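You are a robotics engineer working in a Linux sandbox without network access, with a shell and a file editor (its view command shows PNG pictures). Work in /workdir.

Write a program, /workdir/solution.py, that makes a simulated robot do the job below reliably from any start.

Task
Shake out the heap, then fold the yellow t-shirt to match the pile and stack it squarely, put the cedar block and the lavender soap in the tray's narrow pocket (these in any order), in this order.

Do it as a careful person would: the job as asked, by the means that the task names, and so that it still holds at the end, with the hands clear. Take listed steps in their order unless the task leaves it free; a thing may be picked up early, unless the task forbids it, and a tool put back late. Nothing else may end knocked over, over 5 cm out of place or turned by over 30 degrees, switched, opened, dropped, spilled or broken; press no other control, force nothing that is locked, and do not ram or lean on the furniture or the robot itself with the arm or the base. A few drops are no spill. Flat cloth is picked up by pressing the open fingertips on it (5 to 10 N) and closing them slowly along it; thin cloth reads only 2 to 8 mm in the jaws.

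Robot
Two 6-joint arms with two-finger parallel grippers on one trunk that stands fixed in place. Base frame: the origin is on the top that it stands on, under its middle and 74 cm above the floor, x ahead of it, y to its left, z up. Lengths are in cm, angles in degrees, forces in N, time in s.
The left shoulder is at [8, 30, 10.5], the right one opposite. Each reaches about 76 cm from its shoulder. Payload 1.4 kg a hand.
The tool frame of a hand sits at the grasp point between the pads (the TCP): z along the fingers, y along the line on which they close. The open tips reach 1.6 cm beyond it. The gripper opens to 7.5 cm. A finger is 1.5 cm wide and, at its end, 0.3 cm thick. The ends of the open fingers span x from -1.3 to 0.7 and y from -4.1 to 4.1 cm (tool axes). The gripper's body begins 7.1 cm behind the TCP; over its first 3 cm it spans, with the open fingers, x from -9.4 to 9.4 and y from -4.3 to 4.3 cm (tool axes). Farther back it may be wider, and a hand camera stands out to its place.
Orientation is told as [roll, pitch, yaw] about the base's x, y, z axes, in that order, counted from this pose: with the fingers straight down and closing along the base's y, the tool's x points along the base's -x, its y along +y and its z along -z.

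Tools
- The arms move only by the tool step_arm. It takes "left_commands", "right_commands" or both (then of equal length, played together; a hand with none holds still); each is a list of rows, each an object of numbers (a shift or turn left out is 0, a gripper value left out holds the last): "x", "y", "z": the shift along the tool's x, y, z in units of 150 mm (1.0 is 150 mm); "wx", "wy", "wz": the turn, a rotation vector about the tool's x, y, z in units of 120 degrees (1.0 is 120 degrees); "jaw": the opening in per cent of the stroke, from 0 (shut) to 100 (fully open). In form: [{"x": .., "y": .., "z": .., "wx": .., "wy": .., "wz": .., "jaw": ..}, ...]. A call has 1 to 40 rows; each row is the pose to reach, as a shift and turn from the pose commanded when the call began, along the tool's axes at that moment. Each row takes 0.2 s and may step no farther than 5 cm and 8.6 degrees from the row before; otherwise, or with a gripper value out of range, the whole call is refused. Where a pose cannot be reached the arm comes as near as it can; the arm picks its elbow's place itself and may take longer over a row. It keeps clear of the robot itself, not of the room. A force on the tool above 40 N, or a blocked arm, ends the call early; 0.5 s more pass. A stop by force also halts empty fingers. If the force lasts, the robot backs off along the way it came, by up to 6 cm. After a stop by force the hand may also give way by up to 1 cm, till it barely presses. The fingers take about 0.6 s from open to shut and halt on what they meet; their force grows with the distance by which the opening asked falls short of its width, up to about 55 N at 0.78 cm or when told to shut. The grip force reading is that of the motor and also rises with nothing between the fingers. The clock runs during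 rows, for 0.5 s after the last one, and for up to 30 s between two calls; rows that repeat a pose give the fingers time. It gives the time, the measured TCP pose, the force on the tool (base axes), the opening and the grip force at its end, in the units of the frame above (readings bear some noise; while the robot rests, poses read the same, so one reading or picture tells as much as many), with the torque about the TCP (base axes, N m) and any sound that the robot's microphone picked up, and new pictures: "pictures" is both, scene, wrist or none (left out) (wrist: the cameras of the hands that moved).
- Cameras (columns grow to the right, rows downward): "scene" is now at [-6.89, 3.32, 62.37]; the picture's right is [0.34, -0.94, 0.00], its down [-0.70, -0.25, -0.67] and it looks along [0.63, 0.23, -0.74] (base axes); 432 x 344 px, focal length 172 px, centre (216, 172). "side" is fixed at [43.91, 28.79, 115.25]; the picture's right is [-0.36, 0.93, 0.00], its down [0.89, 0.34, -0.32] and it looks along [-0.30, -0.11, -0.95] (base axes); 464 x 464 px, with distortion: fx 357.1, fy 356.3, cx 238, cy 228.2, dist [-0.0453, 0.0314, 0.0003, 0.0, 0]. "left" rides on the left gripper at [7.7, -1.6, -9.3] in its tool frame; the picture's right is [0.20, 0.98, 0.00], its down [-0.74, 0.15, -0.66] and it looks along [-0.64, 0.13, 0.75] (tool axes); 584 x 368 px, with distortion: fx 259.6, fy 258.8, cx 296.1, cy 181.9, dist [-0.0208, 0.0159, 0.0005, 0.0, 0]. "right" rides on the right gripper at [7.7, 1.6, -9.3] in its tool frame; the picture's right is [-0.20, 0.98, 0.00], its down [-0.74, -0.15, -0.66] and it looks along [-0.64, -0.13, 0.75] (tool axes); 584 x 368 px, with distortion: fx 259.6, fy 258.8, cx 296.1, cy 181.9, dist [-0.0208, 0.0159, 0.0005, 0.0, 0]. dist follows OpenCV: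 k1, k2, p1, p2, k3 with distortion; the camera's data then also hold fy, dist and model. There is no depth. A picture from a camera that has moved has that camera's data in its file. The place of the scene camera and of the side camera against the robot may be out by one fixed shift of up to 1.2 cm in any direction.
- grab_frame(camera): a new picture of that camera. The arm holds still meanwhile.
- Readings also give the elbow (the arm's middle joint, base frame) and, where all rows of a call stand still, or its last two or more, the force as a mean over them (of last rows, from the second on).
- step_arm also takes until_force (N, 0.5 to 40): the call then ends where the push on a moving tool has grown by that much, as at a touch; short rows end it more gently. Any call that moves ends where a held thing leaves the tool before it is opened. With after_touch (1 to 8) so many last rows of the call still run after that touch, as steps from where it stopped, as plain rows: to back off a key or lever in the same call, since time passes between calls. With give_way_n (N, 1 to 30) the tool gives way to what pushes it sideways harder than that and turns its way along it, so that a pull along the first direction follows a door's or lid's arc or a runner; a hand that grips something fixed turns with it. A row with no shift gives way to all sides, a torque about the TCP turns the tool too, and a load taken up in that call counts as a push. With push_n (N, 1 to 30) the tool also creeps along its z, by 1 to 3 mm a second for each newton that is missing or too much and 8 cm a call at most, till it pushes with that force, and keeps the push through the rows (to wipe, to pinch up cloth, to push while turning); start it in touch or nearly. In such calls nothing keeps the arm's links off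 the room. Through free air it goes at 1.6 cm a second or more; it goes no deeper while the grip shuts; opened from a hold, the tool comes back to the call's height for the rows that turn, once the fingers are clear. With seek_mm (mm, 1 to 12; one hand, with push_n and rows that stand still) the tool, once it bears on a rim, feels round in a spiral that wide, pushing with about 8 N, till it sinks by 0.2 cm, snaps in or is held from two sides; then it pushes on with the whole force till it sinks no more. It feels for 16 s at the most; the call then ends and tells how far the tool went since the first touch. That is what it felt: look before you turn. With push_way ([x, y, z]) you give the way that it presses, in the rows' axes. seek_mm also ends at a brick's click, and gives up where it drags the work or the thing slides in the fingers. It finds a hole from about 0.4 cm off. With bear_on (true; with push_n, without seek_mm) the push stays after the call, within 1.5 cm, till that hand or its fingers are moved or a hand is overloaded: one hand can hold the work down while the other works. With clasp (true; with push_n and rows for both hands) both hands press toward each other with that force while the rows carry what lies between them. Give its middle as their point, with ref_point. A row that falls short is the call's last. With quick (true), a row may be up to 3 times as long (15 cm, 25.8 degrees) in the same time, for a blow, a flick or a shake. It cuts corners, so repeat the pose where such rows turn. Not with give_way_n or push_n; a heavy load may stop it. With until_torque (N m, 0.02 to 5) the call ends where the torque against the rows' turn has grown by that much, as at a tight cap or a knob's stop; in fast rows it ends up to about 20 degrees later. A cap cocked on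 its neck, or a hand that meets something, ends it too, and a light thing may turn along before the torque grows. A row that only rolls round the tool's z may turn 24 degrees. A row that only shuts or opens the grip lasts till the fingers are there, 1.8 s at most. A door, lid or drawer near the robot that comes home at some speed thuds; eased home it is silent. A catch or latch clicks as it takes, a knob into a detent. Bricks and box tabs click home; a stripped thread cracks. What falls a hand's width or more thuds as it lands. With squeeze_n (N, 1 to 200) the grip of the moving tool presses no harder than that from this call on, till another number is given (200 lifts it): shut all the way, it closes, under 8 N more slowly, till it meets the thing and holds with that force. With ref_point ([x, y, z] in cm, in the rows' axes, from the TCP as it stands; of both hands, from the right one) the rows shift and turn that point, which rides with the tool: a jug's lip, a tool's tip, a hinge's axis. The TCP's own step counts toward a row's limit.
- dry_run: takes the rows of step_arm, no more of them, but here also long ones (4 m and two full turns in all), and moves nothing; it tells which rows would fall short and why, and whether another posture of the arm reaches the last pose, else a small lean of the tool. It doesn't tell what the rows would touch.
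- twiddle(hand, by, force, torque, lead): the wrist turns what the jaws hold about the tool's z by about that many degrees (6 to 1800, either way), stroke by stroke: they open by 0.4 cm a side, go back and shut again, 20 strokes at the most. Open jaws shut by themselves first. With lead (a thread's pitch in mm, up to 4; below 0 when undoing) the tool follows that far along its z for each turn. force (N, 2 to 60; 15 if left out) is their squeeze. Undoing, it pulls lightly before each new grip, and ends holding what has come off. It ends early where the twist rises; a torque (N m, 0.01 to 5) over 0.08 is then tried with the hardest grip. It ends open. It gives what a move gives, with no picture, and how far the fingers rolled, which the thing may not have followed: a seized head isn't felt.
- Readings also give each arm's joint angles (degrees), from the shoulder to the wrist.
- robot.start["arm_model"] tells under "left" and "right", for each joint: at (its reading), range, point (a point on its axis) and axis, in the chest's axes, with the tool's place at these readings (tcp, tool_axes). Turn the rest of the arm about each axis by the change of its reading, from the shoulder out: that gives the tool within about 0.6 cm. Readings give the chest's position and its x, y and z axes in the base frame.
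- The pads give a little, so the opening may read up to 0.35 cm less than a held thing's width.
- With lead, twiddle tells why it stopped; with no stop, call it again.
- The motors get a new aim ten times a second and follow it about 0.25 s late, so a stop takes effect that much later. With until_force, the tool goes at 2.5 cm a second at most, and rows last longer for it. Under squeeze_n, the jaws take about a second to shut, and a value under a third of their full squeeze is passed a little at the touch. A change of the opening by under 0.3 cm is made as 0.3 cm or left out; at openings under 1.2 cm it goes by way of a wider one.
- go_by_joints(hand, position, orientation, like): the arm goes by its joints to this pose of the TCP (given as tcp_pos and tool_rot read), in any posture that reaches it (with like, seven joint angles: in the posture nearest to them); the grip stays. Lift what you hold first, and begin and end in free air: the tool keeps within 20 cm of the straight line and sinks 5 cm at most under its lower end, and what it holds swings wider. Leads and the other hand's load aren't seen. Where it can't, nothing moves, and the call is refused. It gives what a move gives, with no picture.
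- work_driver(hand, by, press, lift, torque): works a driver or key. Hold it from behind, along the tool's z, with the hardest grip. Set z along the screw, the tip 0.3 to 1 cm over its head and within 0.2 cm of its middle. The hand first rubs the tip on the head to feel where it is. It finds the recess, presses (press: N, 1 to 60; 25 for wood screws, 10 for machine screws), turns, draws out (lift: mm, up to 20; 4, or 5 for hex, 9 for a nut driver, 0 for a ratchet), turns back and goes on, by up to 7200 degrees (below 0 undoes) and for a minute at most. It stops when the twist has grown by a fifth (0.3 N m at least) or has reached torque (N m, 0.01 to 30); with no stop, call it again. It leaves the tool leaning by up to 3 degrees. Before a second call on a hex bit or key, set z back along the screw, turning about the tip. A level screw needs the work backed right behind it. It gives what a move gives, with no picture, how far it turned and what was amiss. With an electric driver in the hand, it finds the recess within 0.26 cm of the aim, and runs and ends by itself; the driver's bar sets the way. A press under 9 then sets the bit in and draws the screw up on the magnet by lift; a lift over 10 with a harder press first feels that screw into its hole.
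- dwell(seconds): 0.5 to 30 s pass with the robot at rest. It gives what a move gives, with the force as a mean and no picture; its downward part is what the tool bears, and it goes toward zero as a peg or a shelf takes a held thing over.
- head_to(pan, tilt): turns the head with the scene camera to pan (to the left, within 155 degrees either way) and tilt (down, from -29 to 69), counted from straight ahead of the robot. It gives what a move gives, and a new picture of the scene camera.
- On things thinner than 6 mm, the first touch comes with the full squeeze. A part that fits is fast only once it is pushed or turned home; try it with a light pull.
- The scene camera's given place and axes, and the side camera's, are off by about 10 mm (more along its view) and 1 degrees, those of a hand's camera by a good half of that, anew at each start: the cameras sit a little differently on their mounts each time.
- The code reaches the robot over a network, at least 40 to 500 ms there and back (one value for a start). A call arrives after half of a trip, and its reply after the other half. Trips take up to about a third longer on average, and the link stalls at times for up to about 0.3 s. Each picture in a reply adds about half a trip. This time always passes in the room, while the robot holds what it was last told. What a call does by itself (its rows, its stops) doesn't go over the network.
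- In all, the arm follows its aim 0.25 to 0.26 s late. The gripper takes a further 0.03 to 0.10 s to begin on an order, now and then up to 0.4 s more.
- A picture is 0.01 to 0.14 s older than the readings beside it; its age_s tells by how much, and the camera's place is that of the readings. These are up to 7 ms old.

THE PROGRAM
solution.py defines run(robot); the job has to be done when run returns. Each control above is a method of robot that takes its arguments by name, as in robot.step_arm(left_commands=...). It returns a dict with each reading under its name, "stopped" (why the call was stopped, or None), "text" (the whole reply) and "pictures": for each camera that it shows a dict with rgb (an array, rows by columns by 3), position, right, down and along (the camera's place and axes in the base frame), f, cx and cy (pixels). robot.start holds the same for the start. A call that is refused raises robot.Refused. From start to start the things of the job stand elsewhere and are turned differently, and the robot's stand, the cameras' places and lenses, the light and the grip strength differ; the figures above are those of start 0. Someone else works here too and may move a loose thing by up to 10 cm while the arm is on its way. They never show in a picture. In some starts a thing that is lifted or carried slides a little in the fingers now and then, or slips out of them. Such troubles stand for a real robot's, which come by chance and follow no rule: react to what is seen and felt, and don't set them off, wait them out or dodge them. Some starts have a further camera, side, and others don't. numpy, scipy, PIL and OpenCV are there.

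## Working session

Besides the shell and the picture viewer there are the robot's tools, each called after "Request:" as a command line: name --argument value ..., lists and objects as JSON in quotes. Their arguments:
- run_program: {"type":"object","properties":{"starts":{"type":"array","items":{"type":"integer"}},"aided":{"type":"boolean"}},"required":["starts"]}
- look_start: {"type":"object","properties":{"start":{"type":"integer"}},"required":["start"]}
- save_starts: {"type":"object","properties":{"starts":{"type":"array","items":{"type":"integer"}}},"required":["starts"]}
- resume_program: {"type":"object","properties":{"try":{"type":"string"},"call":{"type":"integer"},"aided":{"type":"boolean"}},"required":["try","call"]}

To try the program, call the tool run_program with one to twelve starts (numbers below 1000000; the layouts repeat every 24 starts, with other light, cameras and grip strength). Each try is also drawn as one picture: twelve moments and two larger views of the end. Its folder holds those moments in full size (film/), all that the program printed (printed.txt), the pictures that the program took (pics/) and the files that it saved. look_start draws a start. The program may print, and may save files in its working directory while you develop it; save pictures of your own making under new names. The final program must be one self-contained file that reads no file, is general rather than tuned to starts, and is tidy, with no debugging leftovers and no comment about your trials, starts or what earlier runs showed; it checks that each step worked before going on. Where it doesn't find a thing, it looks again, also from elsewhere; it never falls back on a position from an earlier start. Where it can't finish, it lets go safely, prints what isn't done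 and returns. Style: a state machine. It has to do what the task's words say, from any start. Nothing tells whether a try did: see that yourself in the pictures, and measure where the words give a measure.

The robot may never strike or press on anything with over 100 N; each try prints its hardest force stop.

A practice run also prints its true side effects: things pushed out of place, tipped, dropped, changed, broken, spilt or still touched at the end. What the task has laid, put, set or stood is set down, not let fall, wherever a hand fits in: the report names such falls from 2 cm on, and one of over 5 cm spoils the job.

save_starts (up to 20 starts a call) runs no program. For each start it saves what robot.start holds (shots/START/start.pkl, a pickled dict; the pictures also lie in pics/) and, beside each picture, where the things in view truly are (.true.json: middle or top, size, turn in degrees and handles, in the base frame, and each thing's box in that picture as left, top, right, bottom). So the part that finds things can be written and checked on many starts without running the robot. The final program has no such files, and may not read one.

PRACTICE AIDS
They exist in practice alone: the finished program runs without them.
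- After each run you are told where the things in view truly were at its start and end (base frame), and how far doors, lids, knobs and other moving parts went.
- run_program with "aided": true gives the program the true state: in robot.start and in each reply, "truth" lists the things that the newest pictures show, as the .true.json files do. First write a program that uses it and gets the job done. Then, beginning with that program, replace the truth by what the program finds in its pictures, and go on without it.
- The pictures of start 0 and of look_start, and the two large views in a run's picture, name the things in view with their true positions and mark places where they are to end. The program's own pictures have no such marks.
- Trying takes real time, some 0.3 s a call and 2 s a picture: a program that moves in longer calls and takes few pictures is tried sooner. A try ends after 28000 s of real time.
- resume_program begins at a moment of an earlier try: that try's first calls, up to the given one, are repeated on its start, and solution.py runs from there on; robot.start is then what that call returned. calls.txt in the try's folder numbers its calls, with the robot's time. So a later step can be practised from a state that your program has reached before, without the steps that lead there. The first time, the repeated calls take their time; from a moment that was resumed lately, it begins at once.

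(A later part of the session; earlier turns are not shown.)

```bash
cd /workdir; cat src/a_head.py src/b_see.py src/c_shape.py
```

```text
"""Shake out and fold the yellow t-shirt, stack it on the pile, then stow the block and the soap.

Lengths are in cm and angles in degrees, in the robot's base frame.
"""
from collections import Counter, namedtuple

import cv2
import numpy as np
from scipy import ndimage
from scipy.optimize import least_squares
from scipy.spatial.transform import Rotation, Slerp

HANDS = ("left", "right")
SIDE = {"left": 1, "right": -1}
THINGS = {"block": (5.0, 3.2, 2.0), "soap": (5.6, 3.4, 2.0)}    # length, width and height


class Trouble(Exception):
    """A step did not give the result that the next one needs."""


def vec(*values):
    return np.array(values, float)


def unit(v):
    return np.asarray(v, float) / (np.linalg.norm(v) + 1e-9)


def bearing(v):
    return float(np.degrees(np.arctan2(v[1], v[0])))


def heading(angle):
    return vec(np.cos(np.radians(angle)), np.sin(np.radians(angle)))


def left_of(v):
    return vec(-v[1], v[0])


def wrapped(angle, period=360):
    return (angle + period / 2) % period - period / 2


# ---------------------------------------------------------------- pictures

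# Colours as (log red/green, log blue/green), counted from the table's own colour.
TINTS = {"shirt": (0.29, -0.57), "block": (0.58, -0.15), "soap": (0.19, 0.33), "pile": (0.23, 0.38),
         "tray": (0.2, 0.08)}
PLATE_X, PLATE_Y, PLATE_Z = (2.6, 9.3), 20.0, 0.2     # inner ends of the arms' mounting plates
Box = namedtuple("Box", "middle yaw size contrast")    # size: along the yaw's heading and across it


class Picture:
    """A camera picture with its pose; `mount` is a correction (shift, turn) in the camera's axes."""

    def __init__(self, data, mount=np.zeros(6)):
        self.data = data
        axes = np.array([data["right"], data["down"], data["along"]], float).T
        self.position = np.array(data["position"], float) + axes @ mount[:3]
        self.axes = axes @ Rotation.from_rotvec(np.radians(mount[3:])).as_matrix()
        self.matrix = np.array([[data["f"], 0, data["cx"]], [0, data.get("fy", data["f"]), data["cy"]], [0, 0, 1]])
        self.distortion = np.array(data.get("dist", np.zeros(5)), float)

    def pixels(self, points):
        x, y, z = np.moveaxis((np.asarray(points, float) - self.position) @ self.axes, -1, 0)
        z = np.maximum(z, 1e-3)
        x, y = np.clip(x / z, -3, 3), np.clip(y / z, -3, 3)
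        k1, k2, p1, p2, k3 = self.distortion
        r = x * x + y * y
        gain = 1 + r * (k1 + r * (k2 + r * k3))
        x, y = x * gain + 2 * p1 * x * y + p2 * (r + 2 * x * x), y * gain + p1 * (r + 2 * y * y) + 2 * p2 * x * y
        return np.stack([x, y], -1) * self.matrix.diagonal()[:2] + self.matrix[:2, 2]

    def rays(self, pixels):
        flat = cv2.undistortPoints(np.array(pixels, float).reshape(-1, 1, 2), self.matrix, self.distortion)[:, 0]
        return np.c_[flat, np.ones(len(flat))] @ self.axes.T

    def places(self, pixels, z):
        rays = self.rays(pixels)
        return self.position[:2] + rays[:, :2] * ((z - self.position[2]) / rays[:, 2])[:, None]


class Plan:
    """A picture redrawn from above on the level z: rows run along x, columns along y."""

    def __init__(self, picture, xs, ys, z, table_tint=(0, 0), cell=0.25):
        self.origin, self.cell, self.z, self.eye = vec(xs[0], ys[0]), cell, z, picture.position
        self.x, self.y = np.meshgrid(np.arange(*xs, cell), np.arange(*ys, cell), indexing="ij")
        u, v = np.moveaxis(picture.pixels(np.dstack([self.x, self.y, 0 * self.x + z])).astype(np.float32), -1, 0)
        rgb = np.asarray(picture.data["rgb"], np.float32)
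        self.seen = (u > 1) & (v > 1) & (u < rgb.shape[1] - 2) & (v < rgb.shape[0] - 2)
        self.rgb = cv2.remap(cv2.GaussianBlur(rgb, (0, 0), 0.5), u, v, cv2.INTER_LINEAR, None, cv2.BORDER_REPLICATE)
        red, self.light, blue = np.moveaxis(np.log(self.rgb + 6), -1, 0)
        self.red, self.blue = red - self.light - table_tint[0], blue - self.light - table_tint[1]

    def points(self, mask):
        return np.c_[self.x[mask], self.y[mask]]

    def sample(self, field, points):
        cells = np.moveaxis((np.asarray(points, float) - self.origin) / self.cell, -1, 0)
        return ndimage.map_coordinates(np.asarray(field, np.float32), cells, order=1, mode="nearest")

    def smooth(self, field, cm):
        return cv2.GaussianBlur(np.asarray(field, np.float32), (0, 0), cm / self.cell)

    def disc(self, radius):
        return cv2.getStructuringElement(cv2.MORPH_ELLIPSE, (2 * round(radius / self.cell) + 1,) * 2)

    def opened(self, mask, radius):
        return cv2.morphologyEx(mask.astype(np.uint8), cv2.MORPH_OPEN, self.disc(radius)) > 0

    def closed(self, mask, radius):
        return cv2.morphologyEx(mask.astype(np.uint8), cv2.MORPH_CLOSE, self.disc(radius)) > 0

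    def area(self, mask):
        return mask.sum() * self.cell ** 2

    def blobs(self, mask, least):
        """The connected parts of a mask that are at least so large, largest first."""
        count, labels, stats, _ = cv2.connectedComponentsWithStats(mask.astype(np.uint8))
        order = sorted(range(1, count), key=lambda i: -stats[i, cv2.CC_STAT_AREA])
        return [labels == i for i in order if stats[i, cv2.CC_STAT_AREA] * self.cell ** 2 >= least]

    def outline(self, mask):
        contours, _ = cv2.findContours(mask.astype(np.uint8), cv2.RETR_EXTERNAL, cv2.CHAIN_APPROX_NONE)
        return max(contours, key=len)[:, 0, ::-1] * self.cell + self.origin

    def likeness(self, name, spread=22):
        """What share of the way from the table's colour to the named one each place shows."""
        tint = vec(*TINTS[name])
        along = (self.red * tint[0] + self.blue * tint[1]) / (tint @ tint)
        off = wrapped(np.degrees(np.arctan2(self.blue, self.red)) - bearing(tint))
        return np.clip(along, 0, 1) * (self.seen & (np.abs(off) < spread))

    def box(self, field, middle, yaw, size, heights, reach, swing, give=0.0):
        """Fits an upright box to where `field` is high, within a reach and a swing of the guess.

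        Its sides may give by so much from the size. Gives middle, yaw, size and the contrast at the sides.
        """
        steps = np.arange(-round(reach * 10), round(reach * 10) + 1) / 10
        allowed = np.abs(steps[:, None] + steps) <= give + 0.01
        fits = []
        for turn in yaw + np.linspace(-swing, swing, 25):
            drops = []
            for side in range(4):
                normal, half, breadth = heading(turn + 90 * side), size[side % 2] / 2, size[1 - side % 2] / 2
                z = heights[int((self.eye[:2] - middle) @ normal < half)]
                rim = middle + (half + steps)[:, None, None] * normal + np.linspace(-0.75, 0.75, 14)[:, None] * breadth * left_of(normal)
                rim = self.eye[:2] + (rim - self.eye[:2]) * (self.eye[2] - self.z) / (self.eye[2] - z)
                drops.append(sum(self.sample(field, rim - d * normal) - self.sample(field, rim + d * normal) for d in (0.2, 0.5)).mean(1) / 2)
            pairs = [np.where(allowed, drops[axis][:, None] + drops[axis + 2], -9) for axis in (0, 1)]
            moved = np.array([steps[list(np.unravel_index(pair.argmax(), pair.shape))] for pair in pairs])
            shift = (moved[:, 0] - moved[:, 1]) / 2
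            fits.append(Box(middle + shift[0] * heading(turn) + shift[1] * heading(turn + 90), turn,
                            size + moved.sum(1), sum(pair.max() for pair in pairs) / 4))
        return max(fits, key=lambda fit: fit.contrast)

    def frame(self, lines, middle, yaw, reach, swing):
        """Fits a frame of thin bright lines, within a reach and a swing of the guess: (middle, yaw, contrast).

        `lines` gives the offsets of those that cross the yaw's heading, and of those that run along it.
        """
        steps, fits = np.arange(-reach, reach, 0.1), []
        for turn in yaw + np.arange(-swing, swing + 0.1, 0.5):
            place, contrast = middle, 0
            for axis, offsets in enumerate(lines):
                normal = heading(turn + 90 * axis)
                run = np.linspace(-0.8, 0.8, 30)[:, None] * max(lines[1 - axis]) * left_of(normal)
                at = place + np.add.outer(steps, offsets)[..., None, None] * normal + run
                sides = [self.sample(self.light, at) - self.sample(self.light, at + d * normal) for d in (-0.7, 0.7)]
                ridges = np.clip(np.minimum(*sides) + sum(sides) / 4, -0.05, 0.3).mean((1, 2))
                place, contrast = place + steps[ridges.argmax()] * normal, contrast + ridges.max() / 2
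            fits.append(Box(place, turn, None, contrast))
        return max(fits, key=lambda fit: fit.contrast)

    def greenest(self):
        """The table's colour, where it fills a good part of the plan."""
        red, blue = self.smooth(self.red, 0.5)[self.seen], self.smooth(self.blue, 0.5)[self.seen]
        bare = red < np.percentile(red, 20) + 0.05
        return vec(np.median(red[bare]), np.median(blue[bare]))


def fit_line(u, v, keep=0.7):
    """v = a + b u through the points that agree best; gives (a, b) and those points."""
    chosen = np.abs(v - np.median(v)) <= np.quantile(np.abs(v - np.median(v)), keep)
    for _ in range(5):
        b, a = np.polyfit(u[chosen], v[chosen], 1)
        miss = np.abs(v - a - b * u)
        chosen = miss <= max(np.quantile(miss, keep), 0.15)
    return (a, b), chosen


def plate_end(picture, tint, side):
    """The pixel of the middle of a mounting plate's inner end."""
    plan = Plan(picture, (-5, 17), sorted((side * 12, side * 32)), PLATE_Z, tint, cell=0.1)
    bare = plan.light - 1.5 * np.clip(plan.red + plan.blue, -0.1, 0.35)
    middle, half = vec(np.mean(PLATE_X), side * PLATE_Y), np.ptp(PLATE_X) / 2
    shifts = np.stack(np.meshgrid(*[np.arange(-4.5, 4.5, 0.1)] * 2), -1).reshape(-1, 1, 2)
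    end = [(x, 0) for x in np.linspace(0.6 - half, half - 0.6, 12)]
    edges = [(end, (0, -side))] + [([(s * half, side * y) for y in np.linspace(0.6, 4, 8)], (s, 0)) for s in (1, -1)]
    score = 0
    for points, normal in edges:
        at, step = middle + shifts + points, 0.25 * vec(*normal)
        score = score + np.sqrt(np.maximum((plan.sample(bare, at + step) - plan.sample(bare, at - step)).mean(1), 0))
    return picture.pixels(np.r_[middle + shifts[score.argmax(), 0], PLATE_Z])


def table_edge(picture, tint, axis, sign, span):
    """Pixels on a straight edge of the table: the front one (axis 0, sign 1) or the right one (1, -1)."""
    plan = Plan(picture, (-16, 76), (-76, 34), 0, tint)
    table = np.hypot(plan.smooth(plan.red, 0.4), plan.smooth(plan.blue, 0.4)) < 0.13
    normal, along = sign * np.eye(2)[axis], np.arange(*span, 0.5)
    lines = np.stack(np.meshgrid(np.arange(28, 70, 0.25), np.arange(-0.07, 0.071, 0.01)), -1).reshape(-1, 2)
    rims = (lines[:, :1] + lines[:, 1:] * along)[..., None] * normal + along[:, None] * np.eye(2)[1 - axis]
    drops = plan.sample(plan.light, rims - 0.7 * normal) - plan.sample(plan.light, rims + 0.7 * normal)
    drops = np.clip(drops, 0, 0.8) * plan.sample(table & plan.seen, rims - 1.5 * normal)
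    best = drops.sum(1).argmax()
    rim, steps = rims[best][drops[best] > 0.5 * drops[best].max()], np.arange(-1.2, 1.21, 0.1)
    falls = np.maximum(-np.diff(plan.sample(np.exp(plan.light), rim[:, None] + steps[:, None] * normal)), 0) ** 2
    rim = rim + (falls @ (steps[1:] - 0.05) / (falls.sum(1) + 1e-6))[:, None] * normal
    rim = rim[fit_line(rim[:, 1 - axis], rim[:, axis])[1]]
    return picture.pixels(np.c_[rim, np.zeros(len(rim))])


def calibrate(data):
    """From a view of the table: the head camera's mounting error, the table's colour, front x and right y."""
    picture = Picture(data)
    tint = Plan(picture, (-6, 32), (-19, 19), 0).greenest()
    ends = [plate_end(picture, tint, side) for side in (1, -1)]
    front, right = table_edge(picture, tint, 0, 1, (-34, 30)), table_edge(picture, tint, 1, -1, (-12, 48))

    def misses(mount):
        trial = Picture(data, mount)
        plates = trial.places(ends, PLATE_Z) - [(np.mean(PLATE_X), side * PLATE_Y) for side in (1, -1)]
        xs, ys = trial.places(front, 0)[:, 0], trial.places(right, 0)[:, 1]
        return np.r_[plates.ravel() / 0.12, (xs - xs.mean()) / (0.04 * len(xs) ** 0.5),
                     (ys - ys.mean()) / (0.06 * len(ys) ** 0.5), mount / [0.7, 0.7, 1.1, 0.7, 0.7, 0.7]]

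    mount = least_squares(misses, np.zeros(6)).x
    picture = Picture(data, mount)
    return mount, tint, picture.places(front, 0)[:, 0].mean(), picture.places(right, 0)[:, 1].mean()


# ---------------------------------------------------------------- outlines

def resampled(outline, step=0.25):
    """A closed outline as evenly spaced, lightly smoothed points that run anticlockwise."""
    if cv2.contourArea(outline.astype(np.float32), oriented=True) < 0:
        outline = outline[::-1]
    ring = ndimage.gaussian_filter1d(outline, 1.2, axis=0, mode="wrap")
    ring = np.vstack([ring, ring[:1]])
    run = np.r_[0, np.cumsum(np.linalg.norm(np.diff(ring, axis=0), axis=1))]
    return np.stack([np.interp(np.arange(0, run[-1], step), run, ring[:, i]) for i in (0, 1)], -1)


def corners(ring, arm=2.5, least=35):
    """The outward corners of a resampled outline: (point, outward direction, bend)."""
    n = int(arm / 0.25)
    before, after = ring - np.roll(ring, n, 0), np.roll(ring, -n, 0) - ring
    bend = wrapped(np.degrees(np.arctan2(after[:, 1], after[:, 0]) - np.arctan2(before[:, 1], before[:, 0])))
    peaks = np.flatnonzero((bend == ndimage.maximum_filter1d(bend, n, mode="wrap")) & (bend > least))
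    return [(ring[i], unit(unit(before[i]) - unit(after[i])), bend[i]) for i in peaks]


def opposite_tips(ring, eye):
    """Two sharp corners far apart, left one first. What lies behind a heap counts less: it may be the heap's top."""
    found, middle = corners(ring), ring.mean(0)
    away = unit(middle - eye[:2])

    def merit(a, b):
        behind = sum(max(0, (p - middle) @ away) for p in (a[0], b[0]))
        return np.linalg.norm(a[0] - b[0]) + 0.06 * (min(a[2], 90) + min(b[2], 90)) - 0.35 * behind

    pairs = [(a, b) for a in found for b in found if a[0][1] > b[0][1] + 6]
    if not pairs:
        raise Trouble("the shirt shows no corners to take")
    return max(pairs, key=lambda pair: merit(*pair))


def side_line(points, normal, span):
    """The straight edge that bounds these points towards `normal`, within a span to the left of it: (normal, offset)."""
    along, out = points @ left_of(normal), points @ normal
    stations = [s for s in np.arange(*span, 0.5) if (np.abs(along - s) < 0.25).any()]
    if len(stations) < 6:
        raise Trouble("an edge of the shirt is not in view")
    (a, b), _ = fit_line(np.array(stations), np.array([out[np.abs(along - s) < 0.25].max() for s in stations]))
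    return unit(normal - b * left_of(normal)), a / np.hypot(1, b)


def hull_moments(points):
    """The middle, the stretch (two numbers for its amount and direction) and the area of the points' hull."""
    m = cv2.moments(cv2.convexHull(np.float32(points)))
    area = m["m00"] + 1e-9
    return vec(m["m10"], m["m01"]) / area, vec(m["mu20"] - m["mu02"], 2 * m["mu11"]) / area, area


def small_things(plan, name, where):
    """What looks like the named thing, as (misfit, middle, yaw of its length), the best match first."""
    length, width, height = THINGS[name]
    like = plan.likeness(name, 20) * (plan.light > np.median(plan.light[plan.seen]) - 0.8) * where
    tinted, found = plan.likeness(name, 90) > 0.5, []
    for part in plan.blobs(plan.closed(like > 0.5, 1.2), 5):
        part = ndimage.binary_fill_holes(part | tinted & (cv2.dilate(part.astype(np.uint8), plan.disc(0.75)) > 0))
        middle, stretch, area = hull_moments(plan.points(part))
        rise = (middle - plan.eye[:2]) * height / (plan.eye[2] - plan.z)
        signs = np.array([(a, b, c) for a in (-0.5, 0.5) for b in (-0.5, 0.5) for c in (-0.5, 0.5)])
        models = [hull_moments(signs @ [length * heading(yaw), width * heading(yaw + 90), rise]) for yaw in range(180)]
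        misses = [np.linalg.norm(model[1] - stretch) + 2 * abs(np.log(area / model[2])) for model in models]
        found.append((min(misses) + 2 * (1 - like[part].mean()), middle, int(np.argmin(misses))))
    return sorted(found, key=lambda thing: thing[0])
```

```bash
cd /workdir; cat src/d_move.py
```

```text
# ---------------------------------------------------------------- arms
# A pose is (x, y, z, yaw, pitch, roll). With pitch the fingers point ahead along the yaw's heading and
# both tips stay level; with roll they point to the left of it, along the line on which they close.

DOWN = np.diag([-1.0, 1, -1])
SHOULDER = {hand: vec(6, 30 * SIDE[hand], 10.5) for hand in HANDS}
UPPER_ARM, FOREARM, WRIST, HAND, CRANK = 26.4, 25.22, 7.4, 16.63, 4.4
JOINT_RANGE = vec(-148, -88, 10, -74, 2, -118), vec(173, 118, 161, 101.7, 178, 118)
TIPS = 1.6                                              # how far the fingertips reach beyond the TCP


def pose(place, z, yaw=0.0, pitch=0.0, roll=0.0):
    return vec(place[0], place[1], z, yaw, pitch, roll)


def posture(hand, place, axes):
    """The six joint angles, in radians, that bring the tool to a place with these axes."""
    x, z = axes[..., 0], axes[..., 2]
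    wrist = place - CRANK * x - HAND * z - SHOULDER[hand]
    swing = np.arctan2(wrist[..., 1], wrist[..., 0])
    cos, sin = np.cos(swing), np.sin(swing)
    dip = wrapped(np.arctan2(z[..., 0] * cos + z[..., 1] * sin, z[..., 2]) - np.pi / 2, 2 * np.pi) + np.pi / 2
    out, up = np.hypot(wrist[..., 0], wrist[..., 1]) - 2 - WRIST * np.sin(dip), wrist[..., 2] - WRIST * np.cos(dip)
    elbow = np.arccos(np.clip((out ** 2 + up ** 2 - UPPER_ARM ** 2 - FOREARM ** 2) / (2 * UPPER_ARM * FOREARM), -1, 1))
    lift = np.arctan2(out, up) - np.arctan2(FOREARM * np.sin(elbow), UPPER_ARM + FOREARM * np.cos(elbow))
    aside = np.pi / 2 + np.arcsin(np.clip(z[..., 1] * cos - z[..., 0] * sin, -1, 1))
    unrolled = np.stack([cos * np.cos(dip), sin * np.cos(dip), -np.sin(dip)], -1)
    roll = np.arctan2((x * np.cross(z, unrolled)).sum(-1), (x * unrolled).sum(-1))
    return np.stack([swing, lift, elbow, dip - lift - elbow, aside, roll], -1)


def joint_margin(hand, place, axes):
    """By how many degrees the arm's joints stay inside their range; negative where it cannot reach."""
    joints = np.degrees(posture(hand, place, axes)) * (-SIDE[hand], 1, 1, 1, 1, 1)
    return np.minimum(joints - JOINT_RANGE[0], JOINT_RANGE[1] - joints).min(-1)


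def plain_axes(poses):
    return Rotation.from_euler("ZYX", np.asarray(poses)[..., 3:] * (1, -1, 1), degrees=True).as_matrix() @ DOWN


def tool_axes(hand, poses):
    """The tool's axes for each pose, leaning away from the shoulder as far as reaching it takes."""
    away = poses[:, :2] - SHOULDER[hand][:2]
    pivot = np.c_[away[:, 1], -away[:, 0], np.zeros(len(poses))] / np.linalg.norm(away, axis=1)[:, None]
    upright, leans = plain_axes(poses), np.radians(np.arange(0, 110, 3.0))
    trials = Rotation.from_rotvec((pivot[:, None] * leans[:, None]).reshape(-1, 3)).as_matrix()
    spare = joint_margin(hand, poses[:, None, :3], trials.reshape(len(poses), -1, 3, 3) @ upright[:, None]) - 3
    first = np.where((spare >= 0).any(1), (spare >= 0).argmax(1), spare.argmax(1))
    rows, before = np.arange(len(poses)), np.maximum(first - 1, 0)
    back = np.clip(spare[rows, first] / (spare[rows, first] - spare[rows, before] + 1e-9), 0, 1)
    lean = leans[first] - back * (leans[first] - leans[before])
    return Rotation.from_rotvec(pivot * lean[:, None]).as_matrix() @ upright


def by_tips(hand, wanted):
    """The pose that brings the fingertips, rather than the TCP, over the wanted place."""
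    return wanted - np.r_[TIPS * tool_axes(hand, wanted[None])[0, :2, 2], 0, 0, 0, 0]


def row_between(start, end):
    shift = start[1].T @ (end[0] - start[0]) / 15
    turn = np.degrees(Rotation.from_matrix(start[1].T @ end[1]).as_rotvec()) / 120
    return dict(zip(("x", "y", "z", "wx", "wy", "wz"), map(float, np.r_[shift, turn])))


class Arms:
    """Keeps track of what each hand was last told, since all rows count from that."""

    def __init__(self, robot):
        self.robot, self.reading = robot, robot.start
        self.aim = {hand: self.measured(hand) for hand in HANDS}
        self.pose = {hand: self.measured_pose(hand) for hand in HANDS}
        self.unsure = set(HANDS)

    def measured(self, hand):
        axes = Rotation.from_euler("xyz", self.reading[hand + "_tool_rot"], degrees=True).as_matrix() @ DOWN
        return np.array(self.reading[hand + "_tcp_pos"], float), axes

    def measured_pose(self, hand):
        roll, pitch, yaw = self.reading[hand + "_tool_rot"]
        return np.r_[self.reading[hand + "_tcp_pos"], yaw, -pitch, roll]

    def opening(self, hand):
        return self.reading[hand + "_opening"]

    def call(self, name, **arguments):
        self.reading = {**self.reading, "stopped": None, **getattr(self.robot, name)(**arguments)}
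        return self.reading

    def step(self, rows, **options):
        """Plays one call of (place, axes, jaw) rows for each hand; tells whether it ran to its end."""
        commands = {hand + "_commands": [dict(row_between(self.aim[hand], row), **row[2]) for row in rows[hand]]
                    for hand in rows}
        reply = self.call("step_arm", **commands, **options)
        whole = not reply["stopped"] and "out of reach" not in reply["text"]
        for hand in rows:
            self.aim[hand] = rows[hand][-1][:2] if whole else self.measured(hand)
            if not whole:
                self.pose[hand] = self.measured_pose(hand)
                self.unsure.add(hand)
        return whole

    def settle(self, hand):
        """In free air: sets the hand's aim outright, after a call has left it in doubt."""
        axes = tool_axes(hand, self.pose[hand][None])[0]
        angles = Rotation.from_matrix(axes @ DOWN).as_euler("xyz", degrees=True)
        reply = self.call("go_by_joints", hand=hand, position=self.pose[hand][:3].tolist(), orientation=angles.tolist())
        if reply["stopped"]:
            self.aim[hand], self.pose[hand] = self.measured(hand), self.measured_pose(hand)
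            raise Trouble("the %s arm was stopped" % hand)
        self.aim[hand] = self.pose[hand][:3].copy(), axes
        self.unsure.discard(hand)

    def can_reach(self, ways):
        """Whether the hands can pass through these poses without meeting the robot."""
        commands = {hand + "_commands": [row_between(self.aim[hand], row) for row in
                                         zip(np.array(way)[:, :3], tool_axes(hand, np.array(way)))]
                    for hand, way in ways.items()}
        return "fall short" not in self.robot.dry_run(**commands)["text"]


class Motion:
    """A way for one or both hands, built leg by leg and then played."""

    def __init__(self, arms, hands):
        self.arms, self.grip, self.quick = arms, {hand: {} for hand in hands}, False
        self.pose = {hand: arms.pose[hand] for hand in hands}
        self.last = {hand: arms.aim[hand] for hand in hands}
        self.rows = {hand: [] for hand in hands}

    def jaw(self, cm, hands=HANDS):
        self.grip.update({hand: {"jaw": float(np.clip(cm / 0.075, 0, 100))} for hand in self.grip if hand in hands})
        return self

    def to(self, poses, speed=24):
        """On to these poses, at so many cm a second at the most."""
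        step, turn = speed / 5, np.radians(8.3 if speed < 25 else min(speed / 2.5, 24))
        self.quick |= speed >= 25
        places, turns, effort = {}, {}, 1e-6
        for hand in self.rows:
            way = np.linspace(self.pose[hand], poses.get(hand, self.pose[hand]), 25)
            places[hand] = np.vstack([self.last[hand][0], way[1:, :3]])
            turns[hand] = Rotation.from_matrix(np.concatenate([[self.last[hand][1]], tool_axes(hand, way[1:])]))
            effort = np.maximum(effort, np.linalg.norm(np.diff(places[hand], axis=0), axis=1) / step)
            effort = np.maximum(effort, (turns[hand][:-1].inv() * turns[hand][1:]).magnitude() / turn)
            self.pose[hand] = way[-1]
        run = np.r_[0, np.cumsum(effort)]
        marks = np.linspace(0, run[-1], int(np.ceil(run[-1])) + 1)[1:]
        for hand in self.rows:
            stops = np.stack([np.interp(marks, run, places[hand][:, i]) for i in range(3)], -1)
            self.rows[hand] += [(*row, self.grip[hand]) for row in zip(stops, Slerp(run, turns[hand])(marks).as_matrix())]
            self.last[hand] = self.rows[hand][-1][:2]
        return self

    def travel(self, poses):
        """On through free air, giving the arms' own shoulders a wide berth."""
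        bends = {}
        for hand, end in poses.items():
            start = self.pose[hand]
            share = (SHOULDER[hand][1] - start[1]) / (end[1] - start[1] + 1e-9)
            bend = start + share * (end - start)
            if 0 < share < 1 and bend[0] < 25:
                bends[hand] = np.r_[25, bend[1], max(bend[2], 11), bend[3:]]
        if bends:
            self.to({hand: bends.get(hand, (self.pose[hand] + end) / 2) for hand, end in poses.items()}, 50)
        return self.to(poses, 50)

    def by(self, x=0.0, y=0.0, z=0.0, speed=24):
        return self.to({hand: self.pose[hand] + (x, y, z, 0, 0, 0) for hand in self.rows}, speed)

    def wait(self, rows):
        """Rows that all but stand still, so that each takes its usual time whatever the fingers do."""
        for hand, (place, axes) in self.last.items():
            self.rows[hand] += [(place + (0, 0, 0.06 * (i % 2)), axes, self.grip[hand]) for i in range(rows - 1, -1, -1)]
        return self

    def shut(self, rows):
        """Fingers that rub on cloth close slowly, and stay where they are when the call ends."""
        for hand, (place, axes) in self.jaw(0).last.items():
            self.rows[hand].append((place, axes, self.grip[hand]))
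        return self.wait(rows)

    def play(self, pictures=None, slack=0.0, **options):
        """Tells whether the hands got to the end, or were held up within the slack of it."""
        count = len(next(iter(self.rows.values())))
        if self.quick:
            options["quick"] = True
        self.arms.pose.update(self.pose)
        for first in range(0, count, 40):
            if pictures and first + 40 >= count:
                options["pictures"] = pictures
            if not self.arms.step({hand: rows[first:first + 40] for hand, rows in self.rows.items()}, **options):
                return all(np.linalg.norm((self.arms.pose[hand] - self.pose[hand])[:3]) < slack for hand in self.rows)
        return True
```

```bash
cd /workdir; sed -n 1,300p src/e_job.py
```

```text
# ---------------------------------------------------------------- the job

WATCH, TRAY_WATCH = (0, 56), (52, 46)                   # head pan and tilt for the work area and the tray's place
ASIDE = {hand: pose((24, 42 * SIDE[hand]), 15) for hand in HANDS}
PRESS = 0.7                                             # a TCP aim this low presses the tips on the table
GRASP = 1.9                                             # TCP height for the block and the soap
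TRAY, RIM, FLOOR = vec(35.0, 25.5), 2.6, 0.4            # the tray's length and width, its rim's and floor's height
TRAY_LINES = (-17.2, -11.2, 17.2), (-12.45, 12.45)      # its rims and the divider, from its middle
POCKET_LINES = (-3.0, 3.0), (-12.45, 12.45)
POCKET = -14.2                                          # the narrow pocket, along the tray from its middle
PILE, PILE_TOP = vec(22.9, 18.9), 4.7
STRIP = vec(17, 16.0)                                   # the near hem corner's place for the last fold
TRAY_NEAR = vec(28, -5, -90)                            # the tray's place and yaw while the shirt is rolled over
HANDOVER = vec(28, 4)                                   # where both hands reach the table at ease
V = {}

# Two hands only a folded shirt's width apart must splay to keep their wrists and cameras clear of each other.
# Share of the way, height, then yaw, pitch and roll of the left and of the right hand.
HALF_FOLD = ((0.0, PRESS, (8, -20, 0), (15, 28, 0)),
             (0.0, 3, (8, -20, -10), (12, 28, 20)),
             (0.12, 9, (0, -10, -25), (5, 28, 15)),
             (0.48, 15, (0, -12, -30), (0, 26, 8)),
             (0.85, 10, (-12, 0, -30), (-3, 23, 8)),
             (1.0, 3.9, (-20, 8, -30), (-8, 11, 4)))
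# The same for the folded shirt, held by its last fold: drawing it onto the pile, and rolling it over there.
TAKE_FOLD = ((10, -25, -8), (22, 24, 0))
DRAW_UP = ((0.0, 6, (6, -22, -12), (14, 26, 8)),
           (0.2, 9.7, (3, -18, -20), (6, 28, 18)),
           (0.7, 9.7, (0, -12, -24), (0, 28, 28)),
           (1.0, 7.7, (0, -12, -26), (0, 28, 30)))
# Here the first number is the way along the pile from its middle, and the height counts from its top.
ROLL_OVER = ((-14, 3.8, (3, -18, -18), (6, 28, 16)),
             (-25, 8, (0, -10, -24), (0, 30, 30)),
             (-26.5, 12, (0, 0, -28), (0, 30, 30)),
             (-20, 12.5, (0, -8, -30), (0, 30, 20)),
             (-12, 11.5, (0, -10, -30), (0, 30, 15)),
             (0, 8, (-12, 0, -30), (-3, 23, 8)),
             (8.1, 4.2, (-20, 8, -30), (-8, 11, 4)))


def closing_yaw(direction, near):
    """The yaw closest to `near` at which the fingers close along this direction."""
    return near + wrapped(bearing(direction) + 90 - near, 180)


def leaning(upright, towards, angle):
    """The pose with the fingers pointing that far towards a direction."""
    return upright + angle * vec(0, 0, 0, 0, heading(upright[3]) @ towards, heading(upright[3] + 90) @ towards)


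def shifted(poses, x=0.0, y=0.0, z=0.0):
    return {hand: one + (x, y, z, 0, 0, 0) for hand, one in poses.items()}


def abreast(middle, z, direction, span, splay):
    """Both hands' poses on a line of this direction, the left one ahead on it."""
    return {hand: by_tips(hand, pose(middle + SIDE[hand] * span / 2 * heading(direction), z, direction + yaw, pitch, roll))
            for hand, (yaw, pitch, roll) in zip(HANDS, splay)}


def end_places(points, out, way, inset):
    """Where the left and the right hand find a folded shirt's left (1) or right (-1) end, so far in from its sides."""
    across, along = points @ out, way * points @ left_of(out)
    sides = np.quantile(across[np.abs(along - along.max() + 5) < 3], (0.995, 0.005)) - vec(inset, -inset)
    return [side * out + way * along[np.abs(across - side) < 0.6].max() * left_of(out) for side in sides]


def arc(starts, ends, rise=0.8):
    """The way on which held points turn over a fold line to these poses."""
    way = []
    for angle in np.linspace(0, np.pi, 7)[1:]:
        way.append({hand: starts[hand] + (ends[hand] - starts[hand]) * (1 - np.cos(angle)) / 2 for hand in ends})
        for hand, end in ends.items():
            radius = np.linalg.norm((end - starts[hand])[:2]) / 2
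            way[-1][hand][2] = 2.2 + (end[2] - 2.2) * angle / np.pi + rise * radius * np.sin(angle)
    return way


class Job:
    def __init__(self, robot):
        self.robot, self.arms = robot, Arms(robot)
        self.size = PILE
        self.body = 31.3
        self.head, self.visits = None, Counter()
        self.tray, self.home, self.twist, self.pile = None, None, 0.0, vec(3.2, 0)
        self.done = set()

    # ---- looking

    def look(self, head=WATCH):
        """The newest picture from the head, turned this way."""
        if head != self.head:
            self.arms.call("head_to", pan=head[0], tilt=head[1])
        elif "scene" not in self.arms.reading["pictures"]:
            self.arms.call("grab_frame", camera="scene")
        self.head = head
        return self.arms.reading["pictures"]["scene"]

    def view(self, z=0.5):
        return Plan(Picture(self.look(), self.mount), (-4, max(self.front + 1.5, 50)), (self.right, 48), z, self.tint)

    def far_view(self, z):
        """The table's far left, with the left arm swung out of the way."""
        self.move("left").travel({"left": pose((27, -10), 16, -30)}).wait(1).play()
        return Plan(Picture(self.look(TRAY_WATCH), self.mount), (-12, self.front + 4), (20, 84), z, self.tint)

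    def shirt(self, z=0.5):
        plan = self.view(z)
        parts = plan.blobs(plan.opened((plan.likeness("shirt") > 0.5) & (plan.x < self.front + 1.5), 0.3), 40)
        if not parts:
            raise Trouble("the shirt is not in view")
        return plan, ndimage.binary_fill_holes(parts[0])

    def find_tray(self):
        """Finds the tray about where it was left, or else by the pile in it. Gives the view."""
        far = self.tray is None or self.tray[1] > 35
        plan = self.far_view(RIM) if far else self.view(RIM)
        guesses, yaw = ([], 0) if self.tray is None else ([self.tray[:2]], self.tray[2])
        for part in plan.blobs(plan.closed(plan.opened(plan.likeness("pile", 30) > 0.5, 0.8), 3), 150)[:1]:
            guesses.append(plan.points(part).mean(0) - 4.5 * heading(yaw))
        fit = max((plan.frame(TRAY_LINES, guess, yaw, 5, 14) for guess in guesses), key=lambda fit: fit.contrast, default=None)
        print("tray", self.tray, fit)
        if not fit or fit.contrast < 0.06:
            raise Trouble("the tray is not in view")
        self.tray = np.r_[fit.middle, fit.yaw]
        return plan

    def find_pile(self, plan):
        """How far the pile's middle lies along and across the tray. Its collar's end is too ragged to count."""
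        along = heading(self.tray[2])
        pile = plan.box(plan.likeness("pile", 30), self.tray[:2] + 4.2 * along, self.tray[2], PILE - (2, 1), (3.4, 3.9), 2.5, 4, 1.5)
        offset = pile.middle + (pile.size[0] / 2 - 11.1) * along - self.tray[:2]
        return vec(offset @ along, offset @ left_of(along))

    def packet(self, floor=0.0):
        """The points of the shirt once it is folded in half, and the direction across it."""
        plan, mask = self.shirt(floor + 1.5)
        points = plan.points(mask)
        x, y = points.mean(0)
        fold = side_line(points, vec(0, 1), -x + vec(-7, 7))[0]
        far, near = (side_line(points, vec(way, 0), way * y + vec(-7, 7))[0] for way in (1, -1))
        return points, unit(far - near - left_of(fold))

    def find(self, name):
        """The middle of the block or the soap, and the yaw of its length."""
        for view in (self.view, self.far_view):
            plan = view(1.0)
            table = (plan.x < self.front - 0.3) & (plan.y > self.right + 0.3) & (np.hypot(plan.x, plan.y) > 6)
            found = small_things(plan, name, table & ~self.over_pile(np.dstack([plan.x, plan.y]), 2.5))
            if found and found[0][0] < 2.6:
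                return found[0][1:]
        raise Trouble("the %s is not in view" % name)

    def over_pile(self, points, margin):
        if self.tray is None:
            return np.zeros(points.shape[:-1], bool)
        offsets = (points - self.tray[:2]) @ np.array([heading(self.tray[2]), heading(self.tray[2] + 90)]).T
        return (np.abs(offsets - self.pile) < PILE / 2 + margin).all(-1)

    # ---- moving

    def move(self, *hands):
        return Motion(self.arms, hands or HANDS)

    def aside(self, motion):
        """Ends the motion with its hands out of the head camera's way."""
        hands = list(motion.rows)
        if not motion.travel({hand: ASIDE[hand] for hand in hands}).wait(1).play("scene"):
            self.retreat(hands)
        for hand in self.arms.unsure & set(hands):
            self.arms.settle(hand)

    def retreat(self, hands):
        """From anywhere to the side: one hand after the other, the farther one first."""
        for hand in sorted(hands, key=lambda hand: -self.arms.pose[hand][0]):
            x, y, z = self.arms.pose[hand][:3]
            self.move(hand).by(x=2, z=max(11 - z, 2)).play()
            if SIDE[hand] * y < 15:
                self.move(hand).by(x=max(22 - x, 0), y=SIDE[hand] * 15 - y).play()
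            if not self.move(hand).travel({hand: ASIDE[hand]}).play():
                self.arms.pose[hand] = ASIDE[hand]
            self.arms.settle(hand)

    def recover(self, hands):
        """Lowers whatever these hands hold, lets go of it and takes them out of the way."""
        high = [hand for hand in hands if self.arms.opening(hand) < 1 and self.arms.pose[hand][2] > 14]
        if high:
            motion = self.move(*high)
            inside = {hand: np.r_[min(at[0], self.front - 12), at[1:]] for hand, at in motion.pose.items()}
            motion.to(inside).to({hand: np.r_[at[:2], 12, at[3:]] for hand, at in inside.items()}).play()
        motion = self.move(*hands)
        for hand in hands:
            motion.jaw(self.arms.opening(hand) + 2.5, [hand])
        motion.wait(5).play(squeeze_n=200)
        self.retreat(hands)

    def first_reachable(self, hand, poses):
        for end in poses:
            low = np.array([end, end + (0, 0, 2.5, 0, 0, 0)])
            way = [np.r_[max(end[0], 26), end[1], 12, end[3:]], np.r_[end[:2], 11, end[3:]], end]
            if joint_margin(hand, low[:, :3], plain_axes(low)).min() > 3 and self.arms.can_reach({hand: way}):
                return end
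        raise Trouble("the %s hand finds no way to its place" % hand)

    def grip_pose(self, hand, place, direction, near):
        pitches = (0, 10, 20, 30) if place[0] > 20 else (0, -15, -30, 10, 20)
        return self.first_reachable(hand, [pose(place, PRESS, closing_yaw(direction, near) + turn, pitch)
                                           for turn in (0, 20, -20, 40, -40, 60, -60, 180, -180) for pitch in pitches])

    def pinch(self, grips, gap=4.0, height=8.0, first=None):
        motion = self.move(*grips).jaw(gap)
        if first:
            motion.travel(first)
        motion.travel(shifted(grips, z=height)).wait(1).to(shifted(grips, z=2.8)).to(shifted(grips, z=1.3))
        if not motion.to(grips).wait(2).shut(4).play(slack=2) or self.arms.reading["stopped"]:
            raise Trouble("the hands did not get to the shirt")
        held_back = [hand for hand in grips if self.arms.reading[hand + "_finger_force"] < 30]
        if held_back:
            self.move(*held_back).by(z=2).shut(3).play()
        if min(self.arms.opening(hand) for hand in grips) < 0.08:
            raise Trouble("the fingers caught no cloth")

    def let_go(self, *hands, gap=3.0):
        self.aside(self.move(*hands).jaw(gap).wait(4).by(z=3, speed=12).by(z=7))

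    def carry(self, motion, pictures=None):
        if not motion.play(pictures, slack=3):
            raise Trouble("a hand fell short of its way")
        if min(self.arms.opening(hand) for hand in motion.rows) < 0.05:
            raise Trouble("the shirt slipped from the fingers")

    def shake(self, motion):
        for _ in range(2):
            motion.by(z=-11, speed=60).wait(1).by(z=11, speed=60).wait(1)
        return motion

    def follow(self, way, speed=16):
        motion = self.move(*way[0])
        for poses in way:
            motion.to(poses, speed)
        self.carry(motion.wait(1), V.get("snap"))

    def take(self, hand, name, by_ends=False, pitches=(0, -15, 15, 30)):
        """Picks up a small thing; gives the angle from the hand's yaw to the thing's length."""
        place, along = self.find(name)
        yaws = [wrapped(along + turn) for turn in ((90, -90) if by_ends else (0, 180, 90, -90))]
        yaws = sorted(yaws, key=lambda yaw: abs(yaw) + 50 * (yaws.index(yaw) > 1))
        grip = self.first_reachable(hand, [pose(place, GRASP, yaw + off, pitch) for off in (0, 20, -20, 30, -30)
                                           for pitch in pitches for yaw in yaws])
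        angle = wrapped(along - grip[3], 180)
        self.move(hand).jaw(7.5).travel({hand: grip + (0, 0, 9, 0, 0, 0)}).wait(1).play("wrist")
        picture, window = Picture(self.arms.reading["pictures"][hand]), [(middle - 9, middle + 9) for middle in place]
        plan = Plan(picture, *window, 1.0, Plan(picture, *window, 1.0).greenest())
        seen = small_things(plan, name, plan.seen)
        print("take", name, place.round(1), along, [(round(a, 1), b.round(1), c) for a, b, c in seen[:2]])
        if not seen or np.linalg.norm(seen[0][1] - place) > 2.5 or abs(wrapped(seen[0][2] - along, 180)) > 25:
            raise Trouble("the %s is no longer where it was" % name)
        self.move(hand).to({hand: grip + (0, 0, 3, 0, 0, 0)}).to({hand: grip}, 10).wait(1).jaw(0).wait(6).play(squeeze_n=V.get("squeeze", 35))
        if abs(self.arms.opening(hand) - THINGS[name][int(abs(angle) < 45)]) > 0.6:
            raise Trouble("the fingers missed the %s" % name)
        return angle

    def bring(self, hand, way, speed=20, pictures=None):
        """Carries the held thing through these poses."""
        held, motion = self.arms.opening(hand), self.move(hand)
        for one in way:
            motion.to({hand: one}, speed)
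        if not motion.wait(2).play(pictures) or self.arms.opening(hand) < held - 1:
            raise Trouble("a thing slipped from the %s hand" % hand)

    def put(self, hand, place, yaws):
        """Carries the held thing low over the table and sets it down."""
        start, low = self.arms.pose[hand], vec(0, 0, 2.8, 0, 0, 0)
        end = self.first_reachable(hand, [pose(place, GRASP, yaw, start[4]) for yaw in yaws])
        self.bring(hand, [start + low, end + low, end + low / 3, end])
        self.let_go(hand, gap=min(self.arms.opening(hand) + 2, 7.5))

    def slide_tray(self, stops):
        """Takes the tray by the rim of its right side and slides it through these stops: x, y and yaw."""
        handle = lambda at, out=0.0: pose(at[:2] + 1.5 * heading(at[2]) - (TRAY[1] / 2 - 0.25 + out) * heading(at[2] + 90), 2.4, at[2] - self.twist)
        wide = handle(self.tray, 0.7)
        self.move("left").jaw(4.2).travel({"left": wide + (0, 0, 11, 0, 0, 0)}).wait(1).to({"left": wide}, 15).wait(2).play()
        if self.arms.measured("left")[0][2] > 3.6:
            raise Trouble("the fingers did not get round the tray's rim")
        self.move("left").jaw(0).to({"left": handle(self.tray)}).wait(5).play(squeeze_n=200)
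        if not 0.2 < self.arms.opening("left") < 1.0:
            raise Trouble("the fingers missed the tray's rim")
        self.home = self.tray if self.home is None else self.home
        motion = self.move("left")
        for stop in stops:
            motion.to({"left": handle(stop)}, 12)
        goal = motion.pose["left"]
        whole = motion.wait(2).play()
        at = self.arms.measured_pose("left")
        self.tray = np.r_[at[:2] - handle(vec(0, 0, at[3] + self.twist))[:2], at[3] + self.twist]
        if not whole or np.linalg.norm((goal - at)[:2]) > 5 or self.arms.opening("left") < 0.2:
            raise Trouble("the tray did not follow")
        self.move("left").by(*(goal - at)[:2], speed=6).wait(2).to({"left": goal}).play()
```

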